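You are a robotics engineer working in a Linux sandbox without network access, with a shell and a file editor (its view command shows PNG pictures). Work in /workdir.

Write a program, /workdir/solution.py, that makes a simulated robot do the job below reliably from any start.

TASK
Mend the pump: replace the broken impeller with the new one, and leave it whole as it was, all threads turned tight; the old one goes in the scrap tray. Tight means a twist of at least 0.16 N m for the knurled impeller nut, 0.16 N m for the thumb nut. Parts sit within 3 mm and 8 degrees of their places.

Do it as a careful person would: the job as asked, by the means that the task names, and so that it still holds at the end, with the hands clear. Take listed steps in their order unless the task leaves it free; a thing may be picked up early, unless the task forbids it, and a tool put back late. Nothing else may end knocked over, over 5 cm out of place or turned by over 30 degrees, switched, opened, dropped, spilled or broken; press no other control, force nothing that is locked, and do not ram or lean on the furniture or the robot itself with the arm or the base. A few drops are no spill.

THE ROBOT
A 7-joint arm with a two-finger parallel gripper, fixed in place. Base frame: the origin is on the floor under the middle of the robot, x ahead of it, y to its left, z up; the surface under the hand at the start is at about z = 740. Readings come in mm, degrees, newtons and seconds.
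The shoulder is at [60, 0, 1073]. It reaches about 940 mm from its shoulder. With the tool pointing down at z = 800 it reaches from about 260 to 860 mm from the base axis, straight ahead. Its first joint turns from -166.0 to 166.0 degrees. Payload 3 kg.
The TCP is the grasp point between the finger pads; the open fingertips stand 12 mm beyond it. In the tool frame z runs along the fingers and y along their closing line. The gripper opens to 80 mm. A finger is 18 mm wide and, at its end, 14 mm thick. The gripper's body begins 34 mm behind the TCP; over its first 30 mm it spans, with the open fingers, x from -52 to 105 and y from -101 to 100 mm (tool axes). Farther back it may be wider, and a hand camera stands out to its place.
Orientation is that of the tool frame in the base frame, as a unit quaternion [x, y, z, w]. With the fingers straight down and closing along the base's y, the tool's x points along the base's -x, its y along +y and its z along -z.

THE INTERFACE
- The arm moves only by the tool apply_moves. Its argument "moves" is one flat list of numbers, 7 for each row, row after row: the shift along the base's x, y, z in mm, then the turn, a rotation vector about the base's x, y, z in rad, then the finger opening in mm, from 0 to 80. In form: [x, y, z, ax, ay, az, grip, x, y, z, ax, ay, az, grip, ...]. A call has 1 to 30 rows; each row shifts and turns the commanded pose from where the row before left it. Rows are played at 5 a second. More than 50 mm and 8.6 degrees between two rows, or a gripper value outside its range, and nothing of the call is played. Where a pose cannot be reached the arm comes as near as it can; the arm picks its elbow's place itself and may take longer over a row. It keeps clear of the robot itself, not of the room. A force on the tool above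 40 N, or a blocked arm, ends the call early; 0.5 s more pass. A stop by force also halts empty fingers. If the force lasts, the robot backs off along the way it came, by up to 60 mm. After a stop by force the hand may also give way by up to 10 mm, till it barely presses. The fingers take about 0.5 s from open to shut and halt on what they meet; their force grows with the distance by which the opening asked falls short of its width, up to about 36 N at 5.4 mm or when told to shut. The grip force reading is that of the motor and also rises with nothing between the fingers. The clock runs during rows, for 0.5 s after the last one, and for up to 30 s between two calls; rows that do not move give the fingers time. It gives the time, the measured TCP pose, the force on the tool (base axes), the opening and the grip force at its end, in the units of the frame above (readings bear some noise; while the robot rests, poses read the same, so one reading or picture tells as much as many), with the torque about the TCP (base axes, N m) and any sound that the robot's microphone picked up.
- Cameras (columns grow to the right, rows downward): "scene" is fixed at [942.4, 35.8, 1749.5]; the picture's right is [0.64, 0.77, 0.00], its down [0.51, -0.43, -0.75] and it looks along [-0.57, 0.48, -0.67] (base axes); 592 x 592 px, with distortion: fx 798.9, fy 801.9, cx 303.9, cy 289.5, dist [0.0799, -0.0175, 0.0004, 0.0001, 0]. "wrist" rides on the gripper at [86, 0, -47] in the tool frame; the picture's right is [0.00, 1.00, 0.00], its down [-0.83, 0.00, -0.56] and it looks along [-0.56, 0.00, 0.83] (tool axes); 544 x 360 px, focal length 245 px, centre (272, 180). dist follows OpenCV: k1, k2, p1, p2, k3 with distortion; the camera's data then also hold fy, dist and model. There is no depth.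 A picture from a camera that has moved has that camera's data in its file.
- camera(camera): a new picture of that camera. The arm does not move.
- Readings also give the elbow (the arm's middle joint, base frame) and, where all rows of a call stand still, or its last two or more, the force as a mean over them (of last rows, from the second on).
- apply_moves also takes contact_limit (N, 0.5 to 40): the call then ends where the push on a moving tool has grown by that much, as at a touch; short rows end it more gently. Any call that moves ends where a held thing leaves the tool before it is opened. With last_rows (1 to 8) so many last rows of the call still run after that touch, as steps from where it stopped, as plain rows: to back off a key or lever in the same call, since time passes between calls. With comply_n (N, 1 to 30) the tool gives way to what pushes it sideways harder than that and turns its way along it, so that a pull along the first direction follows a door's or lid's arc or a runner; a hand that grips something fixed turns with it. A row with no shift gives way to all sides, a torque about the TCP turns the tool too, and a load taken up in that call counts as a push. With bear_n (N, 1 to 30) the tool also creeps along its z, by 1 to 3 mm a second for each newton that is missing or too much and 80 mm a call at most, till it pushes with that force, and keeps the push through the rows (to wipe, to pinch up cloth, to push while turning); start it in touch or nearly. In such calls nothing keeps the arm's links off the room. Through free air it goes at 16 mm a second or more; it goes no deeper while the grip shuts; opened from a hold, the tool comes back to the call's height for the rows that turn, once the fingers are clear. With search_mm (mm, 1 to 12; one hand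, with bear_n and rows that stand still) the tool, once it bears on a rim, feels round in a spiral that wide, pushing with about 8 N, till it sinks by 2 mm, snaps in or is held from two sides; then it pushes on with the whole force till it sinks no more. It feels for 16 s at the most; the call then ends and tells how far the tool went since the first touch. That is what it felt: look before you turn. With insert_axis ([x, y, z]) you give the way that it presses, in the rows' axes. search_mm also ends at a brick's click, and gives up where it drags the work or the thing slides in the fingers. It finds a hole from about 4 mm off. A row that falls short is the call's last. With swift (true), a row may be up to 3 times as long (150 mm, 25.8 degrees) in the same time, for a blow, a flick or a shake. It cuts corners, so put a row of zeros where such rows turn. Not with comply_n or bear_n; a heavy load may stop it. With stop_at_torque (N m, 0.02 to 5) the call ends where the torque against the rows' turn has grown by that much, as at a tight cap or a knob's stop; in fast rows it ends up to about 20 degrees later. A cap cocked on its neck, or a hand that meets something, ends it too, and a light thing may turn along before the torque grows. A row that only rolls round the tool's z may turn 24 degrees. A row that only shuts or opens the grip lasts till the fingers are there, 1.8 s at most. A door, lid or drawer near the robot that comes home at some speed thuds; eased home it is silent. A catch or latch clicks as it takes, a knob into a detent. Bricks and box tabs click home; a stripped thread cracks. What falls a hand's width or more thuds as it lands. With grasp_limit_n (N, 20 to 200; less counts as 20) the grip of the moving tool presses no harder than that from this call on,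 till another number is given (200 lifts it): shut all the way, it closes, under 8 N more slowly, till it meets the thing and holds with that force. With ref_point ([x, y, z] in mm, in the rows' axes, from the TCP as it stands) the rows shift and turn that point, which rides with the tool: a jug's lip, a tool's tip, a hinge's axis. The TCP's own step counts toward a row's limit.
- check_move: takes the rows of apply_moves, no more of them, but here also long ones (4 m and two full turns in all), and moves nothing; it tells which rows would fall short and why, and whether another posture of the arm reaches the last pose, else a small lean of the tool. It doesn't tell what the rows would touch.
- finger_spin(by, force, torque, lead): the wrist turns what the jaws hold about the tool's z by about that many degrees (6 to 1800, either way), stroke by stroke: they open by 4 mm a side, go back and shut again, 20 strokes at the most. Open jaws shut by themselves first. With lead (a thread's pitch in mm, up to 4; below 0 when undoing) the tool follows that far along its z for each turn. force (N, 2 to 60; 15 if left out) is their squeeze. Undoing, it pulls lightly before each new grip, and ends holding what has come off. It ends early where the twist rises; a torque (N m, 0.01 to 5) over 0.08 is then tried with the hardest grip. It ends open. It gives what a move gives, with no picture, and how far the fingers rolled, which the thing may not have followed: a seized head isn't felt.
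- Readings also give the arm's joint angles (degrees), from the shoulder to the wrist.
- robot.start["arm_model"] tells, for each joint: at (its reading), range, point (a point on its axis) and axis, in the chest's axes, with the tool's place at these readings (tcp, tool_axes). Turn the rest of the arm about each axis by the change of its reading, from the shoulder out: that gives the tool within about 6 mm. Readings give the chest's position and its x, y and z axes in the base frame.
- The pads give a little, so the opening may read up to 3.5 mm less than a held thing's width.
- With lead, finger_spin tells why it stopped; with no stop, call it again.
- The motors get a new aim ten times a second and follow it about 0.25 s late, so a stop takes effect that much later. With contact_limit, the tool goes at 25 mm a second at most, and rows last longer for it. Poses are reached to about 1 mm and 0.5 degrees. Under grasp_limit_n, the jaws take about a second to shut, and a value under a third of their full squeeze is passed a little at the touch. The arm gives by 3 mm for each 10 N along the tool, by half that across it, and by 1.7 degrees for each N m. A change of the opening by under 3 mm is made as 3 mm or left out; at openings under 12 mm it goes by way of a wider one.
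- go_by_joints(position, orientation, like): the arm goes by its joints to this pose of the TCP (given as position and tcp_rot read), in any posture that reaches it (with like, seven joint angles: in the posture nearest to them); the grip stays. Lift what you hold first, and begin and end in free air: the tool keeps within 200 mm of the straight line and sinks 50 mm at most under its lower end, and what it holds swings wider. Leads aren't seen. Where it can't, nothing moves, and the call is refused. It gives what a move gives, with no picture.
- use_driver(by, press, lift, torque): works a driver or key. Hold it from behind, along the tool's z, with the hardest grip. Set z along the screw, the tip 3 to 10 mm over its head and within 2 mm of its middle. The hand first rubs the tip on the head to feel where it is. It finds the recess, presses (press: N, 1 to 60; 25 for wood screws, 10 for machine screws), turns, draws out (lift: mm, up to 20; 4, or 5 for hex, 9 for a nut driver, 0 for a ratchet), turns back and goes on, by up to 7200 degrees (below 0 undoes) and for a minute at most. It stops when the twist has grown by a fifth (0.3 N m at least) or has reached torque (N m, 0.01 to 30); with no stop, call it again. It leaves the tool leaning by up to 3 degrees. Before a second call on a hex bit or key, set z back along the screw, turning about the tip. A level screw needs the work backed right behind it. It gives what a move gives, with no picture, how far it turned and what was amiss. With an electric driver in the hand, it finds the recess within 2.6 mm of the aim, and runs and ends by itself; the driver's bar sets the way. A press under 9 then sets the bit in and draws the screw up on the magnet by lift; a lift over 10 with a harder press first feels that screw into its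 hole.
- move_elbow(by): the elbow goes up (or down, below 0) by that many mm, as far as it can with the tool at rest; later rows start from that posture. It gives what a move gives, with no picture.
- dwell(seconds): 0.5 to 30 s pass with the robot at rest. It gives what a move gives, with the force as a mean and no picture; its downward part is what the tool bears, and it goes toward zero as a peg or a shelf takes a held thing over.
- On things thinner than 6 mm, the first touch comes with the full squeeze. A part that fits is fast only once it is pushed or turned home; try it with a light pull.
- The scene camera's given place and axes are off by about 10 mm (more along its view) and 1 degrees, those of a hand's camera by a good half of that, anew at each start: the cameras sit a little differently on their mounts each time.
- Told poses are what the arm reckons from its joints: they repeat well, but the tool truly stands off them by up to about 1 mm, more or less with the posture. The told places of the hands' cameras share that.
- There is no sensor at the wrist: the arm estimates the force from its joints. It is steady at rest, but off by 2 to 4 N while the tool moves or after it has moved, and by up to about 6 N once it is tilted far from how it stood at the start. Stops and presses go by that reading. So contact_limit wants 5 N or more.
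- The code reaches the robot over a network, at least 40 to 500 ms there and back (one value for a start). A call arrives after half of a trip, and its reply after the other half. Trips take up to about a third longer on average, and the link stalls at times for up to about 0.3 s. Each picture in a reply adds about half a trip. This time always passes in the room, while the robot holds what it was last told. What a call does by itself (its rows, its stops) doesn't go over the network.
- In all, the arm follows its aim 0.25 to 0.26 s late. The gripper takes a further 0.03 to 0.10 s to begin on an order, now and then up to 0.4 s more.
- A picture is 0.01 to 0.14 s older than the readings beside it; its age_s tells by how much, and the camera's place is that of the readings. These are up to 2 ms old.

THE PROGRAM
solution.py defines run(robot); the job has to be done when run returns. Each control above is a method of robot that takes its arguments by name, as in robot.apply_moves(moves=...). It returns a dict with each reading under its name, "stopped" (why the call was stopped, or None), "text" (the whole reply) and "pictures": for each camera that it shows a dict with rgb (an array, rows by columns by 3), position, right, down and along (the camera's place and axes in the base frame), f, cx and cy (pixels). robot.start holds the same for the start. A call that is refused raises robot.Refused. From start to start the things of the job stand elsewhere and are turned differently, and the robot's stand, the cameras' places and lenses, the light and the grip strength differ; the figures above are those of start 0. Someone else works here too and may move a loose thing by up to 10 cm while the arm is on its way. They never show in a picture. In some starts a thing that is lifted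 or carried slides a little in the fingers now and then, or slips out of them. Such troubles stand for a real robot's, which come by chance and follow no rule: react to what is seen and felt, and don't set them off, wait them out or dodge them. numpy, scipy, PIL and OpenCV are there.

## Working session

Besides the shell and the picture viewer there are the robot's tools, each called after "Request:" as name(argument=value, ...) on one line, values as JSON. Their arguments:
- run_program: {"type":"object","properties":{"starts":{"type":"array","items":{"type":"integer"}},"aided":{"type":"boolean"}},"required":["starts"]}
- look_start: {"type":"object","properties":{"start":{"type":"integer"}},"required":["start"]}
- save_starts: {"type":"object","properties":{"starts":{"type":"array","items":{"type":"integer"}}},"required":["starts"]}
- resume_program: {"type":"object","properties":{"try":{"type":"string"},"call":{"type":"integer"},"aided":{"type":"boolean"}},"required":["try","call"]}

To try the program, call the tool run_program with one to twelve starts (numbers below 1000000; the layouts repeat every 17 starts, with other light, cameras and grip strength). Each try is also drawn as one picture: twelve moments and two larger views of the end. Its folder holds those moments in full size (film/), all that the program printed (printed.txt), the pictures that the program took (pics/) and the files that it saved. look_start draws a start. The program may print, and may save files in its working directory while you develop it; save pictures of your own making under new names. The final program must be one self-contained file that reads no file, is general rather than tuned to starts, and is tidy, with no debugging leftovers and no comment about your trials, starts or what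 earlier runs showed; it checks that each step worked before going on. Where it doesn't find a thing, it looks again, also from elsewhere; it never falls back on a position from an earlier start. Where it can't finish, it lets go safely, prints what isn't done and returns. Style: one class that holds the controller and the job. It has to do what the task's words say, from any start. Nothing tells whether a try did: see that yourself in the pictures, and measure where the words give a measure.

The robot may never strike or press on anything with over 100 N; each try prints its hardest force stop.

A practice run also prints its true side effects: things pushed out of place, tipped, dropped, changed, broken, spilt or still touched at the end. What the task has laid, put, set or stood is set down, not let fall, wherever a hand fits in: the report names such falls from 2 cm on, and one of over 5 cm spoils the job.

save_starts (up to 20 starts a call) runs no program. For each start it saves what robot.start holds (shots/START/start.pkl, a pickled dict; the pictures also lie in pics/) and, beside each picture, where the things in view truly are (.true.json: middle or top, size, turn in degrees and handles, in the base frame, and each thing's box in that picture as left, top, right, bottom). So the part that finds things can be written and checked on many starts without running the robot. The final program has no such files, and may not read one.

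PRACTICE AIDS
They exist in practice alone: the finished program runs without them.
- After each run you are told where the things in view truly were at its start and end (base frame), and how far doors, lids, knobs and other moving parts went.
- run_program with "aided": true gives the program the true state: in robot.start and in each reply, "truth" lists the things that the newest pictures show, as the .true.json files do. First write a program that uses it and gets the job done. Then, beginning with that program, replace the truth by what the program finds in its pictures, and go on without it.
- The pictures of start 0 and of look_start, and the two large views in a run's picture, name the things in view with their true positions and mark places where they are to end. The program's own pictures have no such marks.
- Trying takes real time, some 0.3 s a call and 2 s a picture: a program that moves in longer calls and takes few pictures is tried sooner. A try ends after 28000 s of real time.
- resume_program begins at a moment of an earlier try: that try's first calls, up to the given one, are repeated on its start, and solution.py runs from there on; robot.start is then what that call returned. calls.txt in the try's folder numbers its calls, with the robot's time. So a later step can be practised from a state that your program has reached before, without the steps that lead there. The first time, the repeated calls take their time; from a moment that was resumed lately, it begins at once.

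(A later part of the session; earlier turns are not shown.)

```bash
cd /workdir && sed -n 820,1203p pump.py
```

```text
            raise RuntimeError(f'the fingers missed the {part.name}')
        self.hold(part, pitch)

    def hold(self, part, pitch=0.0):
        part.offset = self.turn_of(self.pose).inv().apply(part.place - self.pose[:3]) * [1, 0, 1]
        part.pitch, part.twist, part.slide = pitch, part.yaw - self.pose[3], 0.0
        part.untouched, part.first_look = False, None
        self.held = part

    def in_hand(self, view, state):
        """Fits the held part, starting from a state [offset, pitch, twist]; gives the state and the quality."""
        part = self.held

        def pose_of(x):
            x = state + x
            return (view.tcp + view.rot.apply(x[:3]),
                    view.rot * self.turn_of(self.hand(np.zeros(3), 0, x[3])).inv() * self.about_z(x[4]))

        x, quality = self.fit([view], part.model, pose_of, [1.5, 1, 1, 2, 2 if part.period else 1e-2])
        return state + x, quality

    def check_grip(self):
        """Looks whether the held part has moved in the fingers since the first look, and follows it."""
        part, view = self.held, self.look()
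        known = np.r_[part.offset, part.pitch, part.twist]
        if part.first_look is None:
            part.first_look = self.in_hand(view, known)
            return
        first, first_quality = part.first_look
        state, quality = self.in_hand(view, first)
        if quality < 0.85 * first_quality:
            slides = np.array([[x, 0, z] for x in np.arange(-12, 12.1) for z in np.arange(-4, 15.1)])
            guesses = []
            for pivot in np.arange(-40, 41, 4):
                offsets = Rotation.from_euler('y', -pivot, degrees=True).apply(first[:3]) + slides
                rot = view.rot * self.turn_of(self.hand(np.zeros(3), 0, first[3] + pivot)).inv() * self.about_z(first[4])
                scores = self.match(view, part.model[::2], view.tcp + view.rot.apply(offsets), rot)
                guesses.append((scores.max(), np.r_[offsets[scores.argmax()], first[3] + pivot, first[4]]))
            fits = [self.in_hand(view, guess) for _, guess in sorted(guesses, key=lambda pair: -pair[0])[:4]]
            state, quality = max([(state, quality + 0.05), *fits], key=lambda fit: fit[1])
        if part.period == 120:
            fits = [self.in_hand(view, state + [0, 0, 0, 0, turn]) for turn in np.arange(-9, 9.1, 1.5)]
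            state, quality = max([(state, quality + 0.02), *fits], key=lambda fit: fit[1])
        change = state - first
        large = part.radius > 30
        if np.linalg.norm(change[:3]) > (0.8 if large else 1.5) or np.abs(change[3:]).max() > (1.5 if large else 5):
            known += change * [1, 0, 1, large or abs(change[3]) > 5, 1]
            part.offset, part.pitch, part.twist = known[:3], known[3], known[4]
            part.slide += np.linalg.norm(change[:3])
            part.first_look = state, quality

    def carrying(self, place, yaw, pitch=None):
        """The pose that brings the lowest point of the held part to a place."""
        part = self.held
        pitch = part.pitch if pitch is None else pitch
        pose = self.hand(place + part.radius * abs(np.sin(np.radians(pitch - part.pitch))) * UP, yaw, pitch)
        pose[:3] -= self.turn_of(pose).apply(part.offset)
        return pose

    def pick(self, part):
        """Takes up a loose part, after a fresh look at it."""
        self.grip = part.opening
        for _ in range(5):
            expected = part.place
            pitch, pose = self.plan_grip(part)
            self.travel(self.viewpoint(part, pose))
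            view = self.look()
            if not (self.sight(view, part, expected, 10) or self.sight(view, part, expected, 120)):
                self.locate(part)
                continue
            pitch, exact = self.plan_grip(part)
            if self.apart(part.place, expected) < 12 and np.abs(exact - pose)[3:].max() < 12:
                self.reach_down(part, exact)
                self.grasp(part, pitch)
                self.check_grip()
                return
        raise RuntimeError(f'the {part.name} does not stay in one place')

    def set_down(self, place):
        """Lowers the held part till it is felt to stand, and lets go; gives the pose from which to look at it."""
        part = self.held
        level = float(np.clip(part.pitch, -21, 35))
        yaw, pitch = self.best_hand(part, partial(self.carrying, place), self.aim[3], 15,
                                    [level, *(pitch for pitch in (-8, 8, -14, 14, -20, 20, 27) if part is self.old)])
        pose = self.carrying(place, yaw, pitch)
        self.travel(self.raised(pose, LOW))
        self.check_grip()
        pose = self.carrying(place, yaw, pitch if part is self.old else float(np.clip(part.pitch, -21, 35)))
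        self.move(self.raised(pose, self.aim[2] - pose[2]))
        for _ in range(4):
            before = self.pose[2]
            if self.lower(pose[2] - 8, 6, 2.5) or self.pose[2] < pose[2] + 3 or self.pose[2] > before - 1:
                break
        if self.pose[2] > pose[2] + 9:
            self.move(self.raised(pose, LOW))
            raise RuntimeError(f'something lies where the {part.name} was to go')
        part.place, part.yaw = place, self.pose[3] + part.twist
        self.jaws(part.opening)
        self.move(self.raised(self.aim, 75), 25)
        self.move(self.viewpoint(part, pose))

    def park(self):
        part = self.held
        if part.spot is None:
            self.choose_spot(part)
        try:
            self.set_down(part.spot)
        except RuntimeError:
            if self.held:
                self.free[self.apart(self.cells, part.spot) < part.radius] = False
                part.spot = None
            raise
        if not self.sight(self.look(), part, part.place, 25):
            self.locate(part)

    def scrap(self):
        """Sets the broken impeller down in the tray, and checks that it lies there."""
        old, tray = self.old, self.tray
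        for _ in range(4):
            expected = tray.place
            self.travel(self.within_reach(self.hand(tray.place + 160 * UP, self.bearing(tray.place) + 90, back=5)))
            if not self.sight(self.look(), tray, expected, 130):
                self.locate(tray)
            if self.apart(tray.place, expected) < 40:
                break
        nearer = np.clip(self.apart(tray.place, self.shoulder) - 765, 0, 10)
        self.set_down(tray.place - self.about_z(self.bearing(tray.place)).apply([nearer, 0, -TRAY_FLOOR]))
        if not self.in_tray(self.look()) and not any(self.in_tray(self.overview(tray.place, side, 170)) for side in (0, 90)):
            raise RuntimeError('the broken impeller is not seen in the tray')

    def in_tray(self, view):
        if not self.sight(view, self.tray, self.tray.place, 130):
            return False
        floor = self.tray.place + TRAY_FLOOR * UP
        share = self.sample(self.mask(view, 'red'), self.project(view, floor + 6 * UP + self.circle(12, 0))).mean()
        return share < 0.2

    # ---- Threads

    def stroke_pose(self, part, end, rise):
        return self.hand(part.seat + (part.hold + rise) * UP, self.bearing(part.seat) + STROKE[end])

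    def swing_back(self, part, pose):
        """Opens the fingers and turns the hand back for the next stroke."""
        level = self.hand(self.aim[:3], self.aim[3])
        self.play([self.aim, level] + self.path(level, pose, turn=23.9), part.opening)
        self.raise_elbow()

    def unscrew(self, part):
        """Undoes a nut stroke by stroke, till it follows a light pull."""
        rise, advance = part.rise, part.lead * (STROKE[1] - STROKE[0]) / 360
        self.reach_down(part, self.stroke_pose(part, 0, rise))
        for _ in range(22):
            rise = min(rise + advance, 7.0)
            end = self.stroke_pose(part, 1, rise)
            pull = [self.raised(end, 4.5)] if rise > 3.5 else []
            whole = self.play([self.aim] + self.path(self.aim, end, turn=23.9) + pull, 0)
            if abs(self.width - part.width) > 4:
                raise RuntimeError(f'the {part.name} is not between the fingers')
            if whole and pull and self.pose[2] > end[2] + 2.4 and self.force[2] > -6:
                part.place = self.pose[:3] - part.hold * UP
                self.hold(part)
                self.check_grip()
                self.move(self.raised(self.aim, 12), 4)
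                return
            if whole and pull:
                self.play([end])
            self.swing_back(part, self.stroke_pose(part, 0, rise))
        part.untouched = False
        raise RuntimeError(f'the {part.name} does not come off')

    def tighten(self, part, rise):
        """One stroke down to a height over the seat. On a tight nut the pads slip, at a torque well over the one asked."""
        self.swing_back(part, self.stroke_pose(part, 1, rise))
        whole = self.play([self.aim] + self.path(self.aim, self.stroke_pose(part, 0, rise), turn=23.9), 0)
        if abs(self.width - part.width) > 4:
            raise RuntimeError(f'the {part.name} is not between the fingers')
        return whole

    def run_down(self, part):
        """Turns a nut as often as its height calls for, and twice more, since its thread may catch late."""
        rise, advance = max(part.rise, 0), part.lead * (STROKE[1] - STROKE[0]) / 360
        for _ in range(30):
            if rise > -2 * part.lead and self.tighten(part, max(rise - advance / 2, 0)):
                rise -= advance

    def torque_down(self, part):
        """Goes on till the nut is felt to take the torque, and gives it one more stroke."""
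        for _ in range(8):
            self.swing_back(part, self.stroke_pose(part, 1, 0))
            reply = self.robot.finger_spin(by=120, force=60, torque=TIGHT)
            self.read(reply)
            if self.tighten(part, 0) and 'torque' in (reply['stopped'] or ''):
                self.jaws(part.opening)
                return
        raise RuntimeError(f'the {part.name} does not get tight')

    # ---- Push fits

    def pull_impeller(self):
        """Works the broken impeller up its shaft, twisting it to and fro, with a new grip after each pull."""
        part = self.old
        pose = self.hand(self.knurled.seat + (part.level - self.knurled.level + part.hold) * UP, self.seat_hand(part))
        self.grip = part.opening
        self.travel(self.raised(pose, 45))
        for _ in range(12):
            self.move(self.raised(pose, self.aim[2] - pose[2]))
            for _ in range(3):
                before = self.pose[2]
                if self.lower(pose[2] - 3, 6, 2) or self.pose[2] < pose[2] + 1 or self.pose[2] > before - 1:
                    break
            start = self.raised(pose, self.pose[2] + 0.6 - pose[2])
            self.move(start)
            self.jaws(0)
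            self.play([start + [0, 0, 5 + 0.4 * k, 4 * (-1) ** k, 0, 0] for k in range(29)] + [self.raised(start, 17)])
            for _ in range(2):
                if self.force[2] > -9 and abs(self.width - part.width) < 3:
                    self.glide(self.raised(self.aim, 8), 3)
            if self.force[2] > -9 and abs(self.width - part.width) < 3:
                part.place = self.pose[:3] - (part.hold + 3) * UP
                self.hold(part)
                self.check_grip()
                return
            self.play([self.raised(self.aim, min(0, self.force[2]) / 2.5)])
            self.jaws(part.opening)
            self.move(self.raised(pose, self.pose[2] + 2 - pose[2]))
        raise RuntimeError('the broken impeller does not come off')

    def press_home(self):
        """Pushes the new impeller down, with the fingertips on its hub at either side of the shaft."""
        part = self.new
        pose = self.hand(part.seat + (part.height + 12) * UP, self.aim[3])
        over = self.raised(pose, max(part.rise + 8, part.tip - part.level - part.height + 4))
        self.move(over)
        self.jaws(14)
        self.settle(over)
        self.lower(pose[2], 6, 2)
        self.play([self.aim] * 15, bear_n=28)
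        self.move(over, 10)
        self.grip = part.opening

    def slip_on(self, part):
        """Brings the held part over its studs or shaft and lowers it on by feel."""
        def over_seat():
            if not part.period:
                return self.carrying(part.seat, self.bearing(part.seat) + STROKE[1])
            return self.carrying(part.seat, self.nearest(self.pump_yaw - part.twist, self.seat_hand(part), part.period))

        if abs(part.pitch) > 5:
            return False
        hover = part.tip - part.level + 4
        self.travel(self.raised(over_seat(), hover + 8))
        for x, y, turn in ((0, 0, 0), (0, 0, 0), (1, 0, 0), (-1, 0, 0), (0, 1, 1), (0, -1, -1), (2, 0, 2), (-2, 0, -2)):
            self.check_grip()
            if abs(part.pitch) > 5 or part.slide > 7:
                return False
            turn *= 4 if part is self.new else 0.5
            pose = over_seat() + [*self.about_z(self.aim[3]).apply([0.9 * x, 0.9 * y, 0]), turn, 0, 0]
            self.settle(self.raised(pose, hover))
            if self.sink(part, pose):
                part.rise = self.pose[2] - pose[2]
                part.place = part.seat + part.rise * UP
                self.jaws(part.opening)
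                return True
            self.move(self.raised(pose, hover), 4)
        return False

    def sink(self, part, pose):
        """Lowers a part whose holes are over the tips; tells whether they went in."""
        tips = pose[2] + part.tip - part.level
        self.lower(tips - 9 if part.period else pose[2] + 3, 5.5, 1.2)
        if self.pose[2] > tips - 3:
            return False
        if part is self.new:
            for _ in range(2):
                self.lower(pose[2] + 13, 9, 2)
            return self.pose[2] < pose[2] + 23.5
        for _ in range(5 if part.period else 0):
            if self.lower(pose[2] - 6, 8, 2.5) or self.pose[2] < pose[2] + 1.5:
                break
        return not part.period or self.pose[2] < pose[2] + 12

    # ---- The job

    def take_off(self, part):
        if not self.held:
            if part.untouched and part.spot is not None:
                self.check_spot(part)
            self.grip = part.opening
            if not self.on_seat(part):
                self.locate(part)
                if part is not self.old:
                    return
                self.pick(part)
            elif part.lead:
                self.unscrew(part)
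            elif part is self.old:
                self.pull_impeller()
            else:
                self.reach_down(part, self.hand(part.place + part.hold * UP, self.seat_hand(part)))
                self.grasp(part)
                self.check_grip()
                self.move(self.raised(self.aim, part.tip - part.level + 4), 6)
        if part is self.old:
            self.scrap()
        else:
            self.park()

    def put_on(self, part):
        seated = not self.held and self.apart(part.place, self.pump) < PUMP_RADIUS and self.on_seat(part)
        if not seated:
            if not self.held:
                self.pick(part)
            if not self.slip_on(part):
                part.spot = None
                self.park()
                raise RuntimeError(f'the {part.name} needs a new grip')
        if part.lead:
            if seated:
                self.reach_down(part, self.stroke_pose(part, 1, max(part.rise, 0)))
            self.run_down(part)
            self.torque_down(part)
        elif part is self.new:
            self.press_home()
        if not self.on_seat(part) or part.rise > 2.5:
            raise RuntimeError(f'the {part.name} is not seen on its seat')
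        part.spot = None

    def retighten(self, part):
        """Goes over a thumb nut again, as it eases while its neighbours draw the cage down."""
        self.grip = part.opening
        self.travel(self.stroke_pose(part, 1, 30))
        self.reach_down(part, self.stroke_pose(part, 1, 0))
        self.torque_down(part)

    def attempt(self, step):
        """Runs a step till its own checks pass; gives what stood in the way if they never do."""
        trouble = None
        for _ in range(10):
            try:
                if trouble:
                    self.get_clear()
                step()
                return None
            except (RuntimeError, self.robot.Refused) as error:
                trouble = error
        return trouble

    def get_clear(self):
        if not self.held:
            self.read(self.robot.dwell(seconds=1.0))
            self.jaws(max(self.grip, self.width + 10, 34) if self.width < 60 else 80)
            self.rise()

    def withdraw(self):
        """Sets down what is still held, and takes the hand up and away from the work."""
        if self.held:
            self.park()
        self.get_clear()
        self.move(self.within_reach(self.raised(self.aim, max(0, self.table + 280 - self.aim[2]))))

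    def steps(self):
        layers = [*self.nuts, self.cage, self.plate, self.knurled]
        return [('survey the bench', self.survey),
                *((f'take off the {part.name}', partial(self.take_off, part)) for part in [*layers, self.old]),
                *((f'fit the {part.name}', partial(self.put_on, part)) for part in [self.new, *reversed(layers)]),
                *((f'retighten the {part.name}', partial(self.retighten, part)) for part in reversed(self.nuts))]

    def work(self):
        steps = self.steps()
        while steps:
            trouble = self.attempt(steps[0][1])
            if trouble:
                print(f'Stopped: {trouble}. Not done: ' + '; '.join(title for title, _ in steps) + '.')
                break
            steps.pop(0)
        if self.attempt(self.withdraw):
            print('Not done: taking the hand clear.')
        elif not steps:
            print('The pump is mended, and the broken impeller lies in the scrap tray.')


def run(robot):
    PumpRepair(robot).work()
```

```bash
cd /workdir && cat dev.py drop.py mk.sh ed.py sh.sh lv.py cases.py t7.py
```

```text
# ======================= development harness =======================
import pickle, traceback, time, json
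STOP_AFTER = None
NAMES = ('apply_moves', 'camera', 'finger_spin', 'go_by_joints', 'move_elbow', 'dwell')
class Dev(PumpRepair):
    def __init__(self, robot):
        self.f = open('log.txt', 'w'); self.depth = 0; self.n = 0; self.truth = []; self.calls = 0
        self.raw = robot
        super().__init__(Record(start=robot.start, Refused=robot.Refused, **{n: partial(self.call, n) for n in NAMES}))
    def log(self, *a):
        print('  ' * self.depth + ' '.join(self.fmt(x) for x in a), file=self.f, flush=True)
    def fmt(self, x):
        if isinstance(x, Record): return getattr(x, 'name', 'view%s' % getattr(x, 'n', ''))
        if isinstance(x, np.ndarray): return str(np.round(x.astype(float), 1).tolist()) if x.size < 12 else 'arr'
        if isinstance(x, (float, np.floating)): return '%.2f' % x
        if isinstance(x, (tuple, list)): return '(' + ' '.join(self.fmt(y) for y in x[:8]) + ')'
        return 'fn' if callable(x) else str(x)
    def call(self, name, **kw):
        self.calls += 1
        r = getattr(self.raw, name)(**kw)
        if name == 'camera':
            self.truth = r.get('truth') or []; self.pic = r['pictures'][kw['camera']]
        else:
            m = np.array(kw.pop('moves', [0] * 7)).reshape(-1, 7)
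            extra = ' | '.join(l for l in r['text'].split('chest axes')[1].split('\n')[1:] if 'stops so far' not in l)[:200] if '\n' in r['text'].split('chest axes')[1] else ''
            self.log('#%d' % self.calls, r['time_s'], name if name != 'apply_moves' else '%dr %s a%.0f g%.0f' % (len(m), np.round(m[:, :3].sum(0), 1).tolist(), np.degrees(m[:, 5].sum()), m[-1, 6]),
                     kw if name != 'go_by_joints' and kw else '', '->', r['position'], 'F', r['force'], 'Tz', r['ft_torque'][2], 'w', r['gripper_width'], 'gf', r['grasp_force'], 'j3', r['joint angles'][2], extra)
            if 'heard' in extra and 'thud' not in extra: print(r['time_s'], extra[:60])
        return r
    def look(self):
        v = super().look(); self.n += 1; v.n = self.n
        pic = dict(self.pic); pic['rgb'] = cv2.imencode('.png', np.asarray(pic['rgb'], np.uint8)[..., ::-1], [cv2.IMWRITE_PNG_COMPRESSION, 3])[1]
        h = self.held
        pickle.dump(dict(pic=pic, truth=self.truth, width=self.width, mount=self.mount, lens=vars(self.lens), tint=self.tint, table=self.table, pump=self.pump, pump_yaw=self.pump_yaw, pose=self.pose,
                         held=h and dict(name=h.name, state=np.r_[h.offset, h.pitch, h.twist], first=h.first_look)), open('L%03d.pkl' % self.n, 'wb'))
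        self.log('#%d LOOK' % self.calls, self.n, self.pose); return v
    def true(self, part, place):
        key = {'impeller nut': 'knurled', 'scrap tray': 'scrap tray'}.get(part.name, part.name.rstrip(' 123'))
        ts = [t for t in self.truth if key in t['name'] and 'centre' in t]
        if not ts or place is None: return 'truth -'
        t = min(ts, key=lambda t: np.linalg.norm(np.array(t['centre']) - place))
        c = np.array(t['centre']) - [0, 0, part.height / 2]
        return 'truth %s yaw %s tilt %s err %s' % (c.tolist(), t['yaw'], t.get('tilt'), np.round(place - c, 1).tolist())
    def search(self, view, part, around, radius, allowed=None):
        t = time.time(); r = super().search(view, part, around, radius, allowed)
        if self.wall is not None: self.log('search', part, view, 'R', radius, r, self.true(part, r[0]), 't', time.time() - t)
        return r
    def fit(self, *a):
        r = super().fit(*a); self.lastfit = r; return r
    def on_seat(self, part):
        s = part.seat.copy(); r = super().on_seat(part); self.log('seat', part, r, self.lastfit, 'd', part.place - s, self.true(part, part.place)); return r
    def check_grip(self):
        p = self.held; self.fits = []; super().check_grip()
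        place = self.pose[:3] + self.turn_of(self.pose).apply(p.offset)
        self.log('grip', p, 'state', np.r_[p.offset, p.pitch, p.twist], 'slide', p.slide, 'first', p.first_look, 'fits', self.fits[:1], max(self.fits, key=lambda f: f[1]) if len(self.fits) > 1 else '', self.true(p, place))
        if p.slide: print('%.0f slid' % self.reply['time_s'], p.name, self.fmt(np.r_[p.offset, p.pitch]))
    def in_hand(self, view, state):
        r = super().in_hand(view, state); self.fits.append(r); return r
    def calibrate(self, views, radius):
        super().calibrate(views, radius); self.log('calib', self.mount, self.pump, self.pump_yaw, self.true(self.cage, self.pump + 70 * UP))
    def attempt(self, step):
        def wrapped():
            try: step()
            except Exception as e:
                self.log('TROUBLE', repr(e)); print('%.0f' % self.reply['time_s'], 'TROUBLE', str(e)[:90])
                if not isinstance(e, (RuntimeError, self.robot.Refused)): traceback.print_exc(file=self.f); traceback.print_exc()
                elif self.truth:
                    self.call('camera', camera='scene'); self.log('scene truth', json.dumps([(t['name'], t.get('centre'), t.get('tilt')) for t in self.truth]))
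                raise
        r = super().attempt(wrapped)
        self.k = getattr(self, 'k', 0) + 1
        skip = ('robot', 'raw', 'f', 'pic', 'reply', 'cells')
        pickle.dump({k: v for k, v in vars(self).items() if k not in skip}, open('state%02d.pkl' % self.k, 'wb'))
        self.log('STEP', self.k, 'call', self.calls, 'time', self.reply['time_s'], r, [(p, p.spot) for p in self.things if p.spot is not None] if self.k == 1 else '')
        return r
    def steps(self):
        return super().steps()[getattr(self, 'skip', 0):STOP_AFTER]
def _trace(name):
    base = getattr(Dev, name)
    def f(self, *a, **k):
        self.log('>' + name, *a); self.depth += 1
        try: return base(self, *a, **k)
        finally: self.depth -= 1
    setattr(Dev, name, f)
for _n in 'take_off put_on pick park scrap locate unscrew run_down retighten torque_down pull_impeller press_home slip_on sink reach_down set_down check_spot settle'.split():
    if hasattr(Dev, _n): _trace(_n)
STATES = []
START = None
def resumed(robot):
    import base64, zlib
    load = lambda s: pickle.loads(zlib.decompress(base64.b64decode(s)))
    st = min(map(load, STATES), key=lambda s: np.linalg.norm(s['pose'][:3] - robot.start['position']))
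    d = Dev(Record(start=load(START), Refused=robot.Refused, **{n: getattr(robot, n) for n in NAMES}))
    held = st.pop('held'); d.held = None
    for a, b in zip(d.things, st.pop('things')):
        for k, v in vars(b).items():
            if k in ('place', 'yaw', 'spot', 'seat', 'rise', 'untouched'): setattr(a, k, v)
    for k in ('nuts', 'cage', 'plate', 'knurled', 'old', 'new', 'tray', 'lastfit', 'fits'): st.pop(k, None)
    vars(d).update({k: v for k, v in st.items() if k not in ('drops', 'dropped')}); d.skip = getattr(d, 'k', 0); d.depth = 0
    d.read(d.robot.dwell(seconds=0.5))
    return d
def main(d): d.work()
def run(robot):
    d = resumed(robot) if STATES else Dev(robot)
    main(d); print('t', d.reply['time_s'], 'pics', d.n, 'calls', d.calls)
RNG = None
def drop_follow(self, poses, **options):
    part = self.held
    want = getattr(self, 'drops', {}).get(part.name) if part else None
    if want and not options and len(poses) > 4:
        rs = np.array([self.apart(p, self.pump) for p in poses])
        cross = np.flatnonzero(np.diff(np.sign(rs - want[0])))
        if len(cross):
            want = want.pop(0); k = cross[0] + 1
            if not self.drops[part.name]: del self.drops[part.name]
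            if k > 24: PumpRepair.follow(self, poses[:k - 24]); poses = poses[k - 24:]; k = 24
            rows, last = [], self.aim
            for j, pose in enumerate(poses[:k + 2]):
                rows += [*(pose - last)[:3], *(self.turn_of(pose) * self.turn_of(last).inv()).as_rotvec(), 0 if j <= k else part.width + 14]; last = pose
            reply = self.robot.apply_moves(moves=[float(v) for v in rows]); self.grip = part.width + 14
            reply = self.robot.dwell(seconds=1.5)
            self.dropped = (part, rs[k], self.pose[2])
            try: self.read(dict(reply, gripper_width=0.0))
            finally: self.width = reply['gripper_width']
    return PumpRepair.follow(self, poses, **options)
Dev.follow = drop_follow
def fallen_truth(d, part, truths):
    key = {'impeller nut': 'knurled'}.get(part.name, part.name.rstrip(' 123'))
    ts = [t for t in truths if key in t['name'] and t.get('centre')]
    known = [o.place for o in d.nuts if o is not part] if 'thumb' in key else []
    ts = [t for t in ts if all(d.apart(t['centre'], p) > 5 for p in known)]
    return ts[0] if ts else None
#!/bin/bash
# usage: mk.sh ['extra python'] [run:step ...]
cd /workdir; cat pump.py dev.py > solution.py; echo "$1" >> solution.py; shift
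python3 -m pyflakes solution.py 2>/dev/null | grep -v redefinition
python3 - "$@" <<'P'
import sys,base64,zlib,re
if sys.argv[1:]:
    enc=lambda f: repr(base64.b64encode(zlib.compress(open(f,'rb').read())).decode())
    with open('solution.py','a') as o:
        o.write('START = '+enc('shots/0/start.pkl')+'\n')
        for a in sys.argv[1:]:
            run,k=a.split(':'); o.write('STATES.append('+enc(f'runs/{run}/state{int(k):02d}.pkl')+')\n')
            import pickle; sys.path.insert(0,'.'); print(run,'call',pickle.load(open(f'runs/{run}/state{int(k):02d}.pkl','rb'))['calls'])
P
python3 -c "import solution"
class F:
    def __init__(s,f='pump.py'): s.f=f; s.s=open(f).read()
    def rep(s,a,b):
        assert s.s.count(a)==1,(s.s.count(a),a)
        s.s=s.s.replace(a,b); open(s.f,'w').write(s.s); return s
    def cut(s,a,b,new):
        i=s.s.index(a); j=s.s.index(b,i+1); s.s=s.s[:i]+new+s.s[j:]; open(s.f,'w').write(s.s); return s
#!/bin/bash
# sh.sh run from-pattern nlines [skip matches]
awk -v p="$2" -v n="$3" -v k="${4:-1}" '$0~p{c++} c>=k&&m<n{print; m++}' runs/$1/log.txt | sed 's/^ *//; s/the force on the tool changed.*/CONTACT/; s/the torque grew.*/TORQUE/; s/; the commanded pose.*//; s/\([0-9]\.[0-9]\)0\b/\1/g; s/ gf [0-9.]* j3 [-0-9.]*//; s/{.contact_limit.: /cl/' | cut -c1-${W:-170}
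import pickle,sys,cv2,numpy as np
from pump import *
def load(run,n):
    d=pickle.load(open(f'runs/{run}/L{int(n):03d}.pkl','rb')); d['pic']['rgb']=cv2.imdecode(d['pic']['rgb'],1)[...,::-1].copy(); return d
_S=pickle.load(open('shots/0/start.pkl','rb'))
def restore(run,n,state=None):
    d=load(run,n); r=Record(start=_S,Refused=KeyError,camera=lambda camera:{'pictures':{'wrist':d['pic']}}); P=PumpRepair(r)
    if state:
        st=pickle.load(open(f'runs/{run}/state{state:02d}.pkl','rb')); P.free,P.wall=st['free'],st['wall']
        for a,b in zip(P.things,st['things']):
            for k in ('place','yaw','spot','seat','rise','untouched'): setattr(a,k,getattr(b,k))
    for k in ('width','mount','tint','table','pump','pump_yaw','pose'): setattr(P,k,d[k])
    P.lens=Record(**d['lens']); v=P.look(); v.rgb=d['pic']['rgb']; return P,v,d
def tile(ims,n,out='v/a.png'):
    h=max(i.shape[0] for i in ims);w=max(i.shape[1] for i in ims)
    L=[np.pad(i,((0,h-i.shape[0]),(0,w-i.shape[1]),(0,0))) for i in ims]
    while len(L)%n: L.append(np.zeros_like(L[0]))
    cv2.imwrite(out,np.vstack([np.hstack(L[i:i+n]) for i in range(0,len(L),n)]))
if __name__=='__main__':
    ims=[]
    for a in sys.argv[3:]:
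        run,ns=a.split(':')
        for n in ns.split(','):
            P,v,d=restore(run,n); im=v.rgb[...,::-1].copy(); cs,_=cv2.findContours((v.sight>0).astype(np.uint8),cv2.RETR_LIST,cv2.CHAIN_APPROX_SIMPLE); cv2.drawContours(im,cs,-1,(255,0,255),1)
            im=cv2.resize(im,None,fx=float(sys.argv[2]),fy=float(sys.argv[2]),interpolation=cv2.INTER_CUBIC); cv2.putText(im,f'{run} {n}',(5,16),0,.5,(0,255,255),1); ims.append(im)
    tile(ims,int(sys.argv[1]))
import glob,re,pickle,numpy as np
from lv import *
def cases(pattern='035_start*'):
    out=[]
    for d in sorted(glob.glob('runs/'+pattern)):
        for l in open(d+'/printed.txt'):
            m=re.match(r'DROP (.*) L (\d+) at r(\d+) -> r(\d+) moved (\d+) z(-?\d+) tilt (\d+)',l)
            if m and int(m[6])>0: out.append(dict(run=d[5:],name=m[1],L=int(m[2]),r=int(m[4]),z=int(m[6]),tilt=int(m[7]),moved=int(m[5])))
    return out
def setup(c):
    P,v,d=restore(c['run'],c['L'],c['L']+20); views=[]; truths=[]
    for k in range(4):
        Q,v,d=restore(c['run'],c['L']+k); views.append(v); truths+=d['truth']
    part=[t for t in P.things if t.name==c['name']][0]
    key={'impeller nut':'knurled'}.get(part.name,part.name.rstrip(' 123'))
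    ts=[t for t in truths if key in t['name'] and t.get('centre')]
    if 'thumb' in key:
        for o in P.nuts:
            prev=[k for k in cases(c['run']) if k['name']==o.name and k['L']<c['L']]
            if prev:
                t=setup(prev[0])[3]
                if t: o.place=np.array(t['centre'])-7*UP
    known=[o.place for o in P.nuts if o is not part] if 'thumb' in key else []
    ts=[t for t in ts if all(P.apart(t['centre'],p)>5 for p in known)]
    return P,part,views,(ts[0] if ts else None)
from cases import *
import time,sys
from multiprocessing import Pool
def one(c):
    P,part,views,t=setup(c)
    if t is None: return c,None,None
    t0=time.time(); fits=P.scan(views,part,part.place,200); dt=time.time()-t0
    def d(f):
        m=f[1]+f[2]*part.height/2; tilt=np.degrees(np.arccos(f[2][2])); e=np.linalg.norm(m-t['centre']); et=tilt-t['tilt']
        if part.lead: et=min(tilt,180-tilt)-min(t['tilt'],180-t['tilt'])
        return e,et
    e,et=d(fits[0]); ok=e<3.5 and abs(et)<8
    other=[f for f in fits if d(f)[0]>8]
    s='%s %s %s L%d r%d z%d tilt%d away%.0f | err %.1f %.0f q %.2f c %.2f | wrong %s | %.0fs'%('ok ' if ok else 'BAD',c['run'][4:],c['name'],c['L'],c['r'],c['z'],c['tilt'],P.apart(part.place,t['centre']),e,et,fits[0][3],fits[0][4],'q %.2f c %.2f'%other[0][3:] if other else '-',dt)
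    return c,s,fits
if __name__=='__main__':
    C=[c for c in cases(sys.argv[2] if len(sys.argv)>2 else '035_start*') if re.search(sys.argv[1],c['name'])]
    with Pool() as p: R=p.map(one,C,1)
    for c,s,f in sorted(R,key=lambda r:r[0]['name'][:7]):
        if s: print(s)
```

```bash
cd /workdir && cat runs/035_start*/printed.txt | grep DROP | cut -c1-110 | sort -k2,3 | awk '{print}' | head -120; ls runs | tail -30
```

```text
DROP broken impeller L 51 at r92 -> r205 moved 116 z43 tilt 0
DROP broken impeller L 56 at r65 -> r134 moved 74 z13 tilt 0
DROP impeller nut L 45 at r104 -> r101 moved 3 z13 tilt 0
DROP impeller nut L 45 at r27 -> r24 moved 18 z70 tilt 90
DROP impeller nut L 45 at r63 -> r53 moved 11 z73 tilt 0
DROP impeller nut L 45 at r68 -> r59 moved 9 z73 tilt 0
DROP impeller nut L 45 at r96 -> r1111 moved 1015 z-728 tilt 90
DROP impeller nut L 46 at r54 -> r23 moved 31 z72 tilt 134
DROP impeller nut L 47 at r41 -> r24 moved 21 z70 tilt 90
DROP impeller nut L 50 at r93 -> r104 moved 14 z12 tilt 90
DROP new impeller L 56 at r140 -> r133 moved 50 z13 tilt 0
DROP new impeller L 57 at r52 -> r234 moved 182 z14 tilt 180
DROP new impeller L 63 at r58 -> r160 moved 102 z14 tilt 180
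DROP strainer cage L 35 at r139 -> r154 moved 15 z21 tilt 0
DROP strainer cage L 36 at r0 -> r1 moved 1 z91 tilt 0
DROP suction plate L 40 at r107 -> r86 moved 29 z62 tilt 67
DROP suction plate L 40 at r109 -> r159 moved 50 z22 tilt 12
DROP suction plate L 40 at r136 -> r128 moved 9 z64 tilt 11
DROP suction plate L 42 at r27 -> r11 moved 16 z118 tilt 0
DROP thumb nut 1 L 14 at r105 -> r129 moved 24 z7 tilt 0
DROP thumb nut 1 L 14 at r114 -> r133 moved 34 z7 tilt 0
DROP thumb nut 1 L 14 at r117 -> r246 moved 142 z7 tilt 180
DROP thumb nut 1 L 14 at r132 -> r121 moved 11 z13 tilt 90
DROP thumb nut 1 L 14 at r71 -> r206 moved 142 z13 tilt 90
DROP thumb nut 1 L 14 at r85 -> r84 moved 3 z13 tilt 0
DROP thumb nut 1 L 14 at r92 -> r197 moved 108 z7 tilt 0
DROP thumb nut 1 L 14 at r94 -> r104 moved 15 z13 tilt 90
DROP thumb nut 1 L 14 at r94 -> r91 moved 4 z13 tilt 0
DROP thumb nut 1 L 14 at r97 -> r218 moved 124 z7 tilt 0
DROP thumb nut 1 L 14 at r97 -> r282 moved 189 z7 tilt 0
DROP thumb nut 1 L 14 at r99 -> r337 moved 245 z7 tilt 0
DROP thumb nut 2 L 21 at r115 -> r108 moved 42 z7 tilt 180
DROP thumb nut 2 L 21 at r118 -> r258 moved 149 z7 tilt 0
DROP thumb nut 2 L 21 at r121 -> r130 moved 12 z7 tilt 0
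DROP thumb nut 2 L 21 at r126 -> r145 moved 21 z7 tilt 0
DROP thumb nut 2 L 21 at r127 -> r127 moved 3 z7 tilt 0
DROP thumb nut 2 L 21 at r128 -> r143 moved 60 z13 tilt 90
DROP thumb nut 2 L 21 at r70 -> r243 moved 176 z7 tilt 0
DROP thumb nut 2 L 21 at r76 -> r191 moved 143 z13 tilt 90
DROP thumb nut 2 L 21 at r84 -> r117 moved 33 z7 tilt 0
DROP thumb nut 2 L 21 at r92 -> r80 moved 16 z19 tilt 90
DROP thumb nut 2 L 21 at r98 -> r128 moved 30 z13 tilt 90
DROP thumb nut 2 L 21 at r99 -> r96 moved 3 z13 tilt 0
DROP thumb nut 3 L 28 at r113 -> r124 moved 12 z7 tilt 0
DROP thumb nut 3 L 28 at r117 -> r112 moved 6 z7 tilt 0
DROP thumb nut 3 L 28 at r128 -> r130 moved 49 z7 tilt 180
DROP thumb nut 3 L 28 at r130 -> r116 moved 22 z7 tilt 0
DROP thumb nut 3 L 28 at r131 -> r123 moved 9 z7 tilt 0
DROP thumb nut 3 L 28 at r132 -> r131 moved 9 z7 tilt 0
DROP thumb nut 3 L 28 at r78 -> r225 moved 148 z7 tilt 0
DROP thumb nut 3 L 28 at r79 -> r158 moved 80 z13 tilt 145
DROP thumb nut 3 L 28 at r80 -> r262 moved 182 z7 tilt 180
DROP thumb nut 3 L 28 at r95 -> r462 moved 367 z-733 tilt 180
DROP thumb nut 3 L 28 at r98 -> r114 moved 24 z13 tilt 90
DROP thumb nut 3 L 28 at r98 -> r114 moved 26 z7 tilt 0
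032_start9
033_start10
034_start16
035_start1
035_start10
035_start11
035_start13
035_start14
035_start15
035_start16
035_start17
035_start2
035_start4
035_start6
035_start7
036_start9
037_start0
037_start1
037_start12
037_start13
037_start14
037_start2
037_start3
037_start4
037_start5
037_start7
037_start8
037_start9
038_start6
039_start9
```

```bash
cd /workdir && for d in runs/037_start*; do echo "== $d"; grep -v "^$" $d/printed.txt | cut -c1-120 | grep -E "TROUBLE|slid|heard" | head -12; done | head -120
```

```text
== runs/037_start0
378 slid suction plate [0.1, 0.0, 23.3, -0.0]
== runs/037_start1
370 TROUBLE the suction plate slipped out of the fingers
542 slid broken impeller [0.7, 0.0, 27.9, -1.4]
800 slid thumb nut 3 [-0.8, -0.0, 17.3, 0.0]
== runs/037_start12
123 TROUBLE the thumb nut 1 slipped out of the fingers
377 slid suction plate [-0.4, 0.0, 25.5, -0.3]
565 TROUBLE the new impeller needs a new grip
1088 TROUBLE the thumb nut 1 needs a new grip
== runs/037_start13
481 TROUBLE the impeller nut slipped out of the fingers
536 slid broken impeller [1.0, 0.0, 24.6, 0.4]
564 TROUBLE the new impeller slipped out of the fingers
803 slid strainer cage [-0.4, -0.0, 47.2, 0.6]
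810 slid strainer cage [-0.4, -0.0, 47.2, 0.6]
815 slid strainer cage [-0.4, -0.0, 47.2, 0.6]
823 slid strainer cage [-0.4, -0.0, 47.2, 0.6]
828 slid strainer cage [-0.4, -0.0, 47.2, 0.6]
835 slid strainer cage [-0.4, -0.0, 47.2, 0.6]
844 slid strainer cage [-0.4, -0.0, 47.2, 0.6]
852 slid strainer cage [-0.4, -0.0, 47.2, 0.6]
862 TROUBLE the strainer cage needs a new grip
== runs/037_start14
907 TROUBLE the thumb nut 3 is not seen on its seat
949 TROUBLE the thumb nut 3 is not in sight
1022 TROUBLE the thumb nut 3 is not in sight
1062 TROUBLE the thumb nut 3 is not in sight
1101 TROUBLE the thumb nut 3 is not in sight
1141 TROUBLE the thumb nut 3 is not in sight
1181 TROUBLE the thumb nut 3 is not in sight
1220 TROUBLE the thumb nut 3 is not in sight
1260 TROUBLE the thumb nut 3 is not in sight
1300 TROUBLE the thumb nut 3 is not in sight
== runs/037_start2
577 slid broken impeller [0.5, 0.0, 23.9, 2.6]
== runs/037_start3
533 slid broken impeller [1.0, 0.0, 28.4, 1.6]
768 TROUBLE the strainer cage slipped out of the fingers
== runs/037_start4
517 slid broken impeller [0.4, 0.0, 27.9, -0.6]
== runs/037_start5
160 TROUBLE the thumb nut 1 slipped out of the fingers
411 TROUBLE the strainer cage slipped out of the fingers
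451 slid suction plate [-0.3, 0.0, 24.2, -0.3]
905 slid strainer cage [0.1, 0.0, 44.0, 0.1]
1259 TROUBLE the thumb nut 1 needs a new grip
1284 slid thumb nut 1 [-0.9, -0.0, 15.9, 0.0]
== runs/037_start7
543 slid broken impeller [-1.2, 0.0, 28.8, -0.2]
== runs/037_start8
== runs/037_start9
511 slid broken impeller [1.2, 0.0, 27.7, 0.3]
533 TROUBLE the new impeller slipped out of the fingers
777 TROUBLE the thumb nut 3 needs a new grip
```

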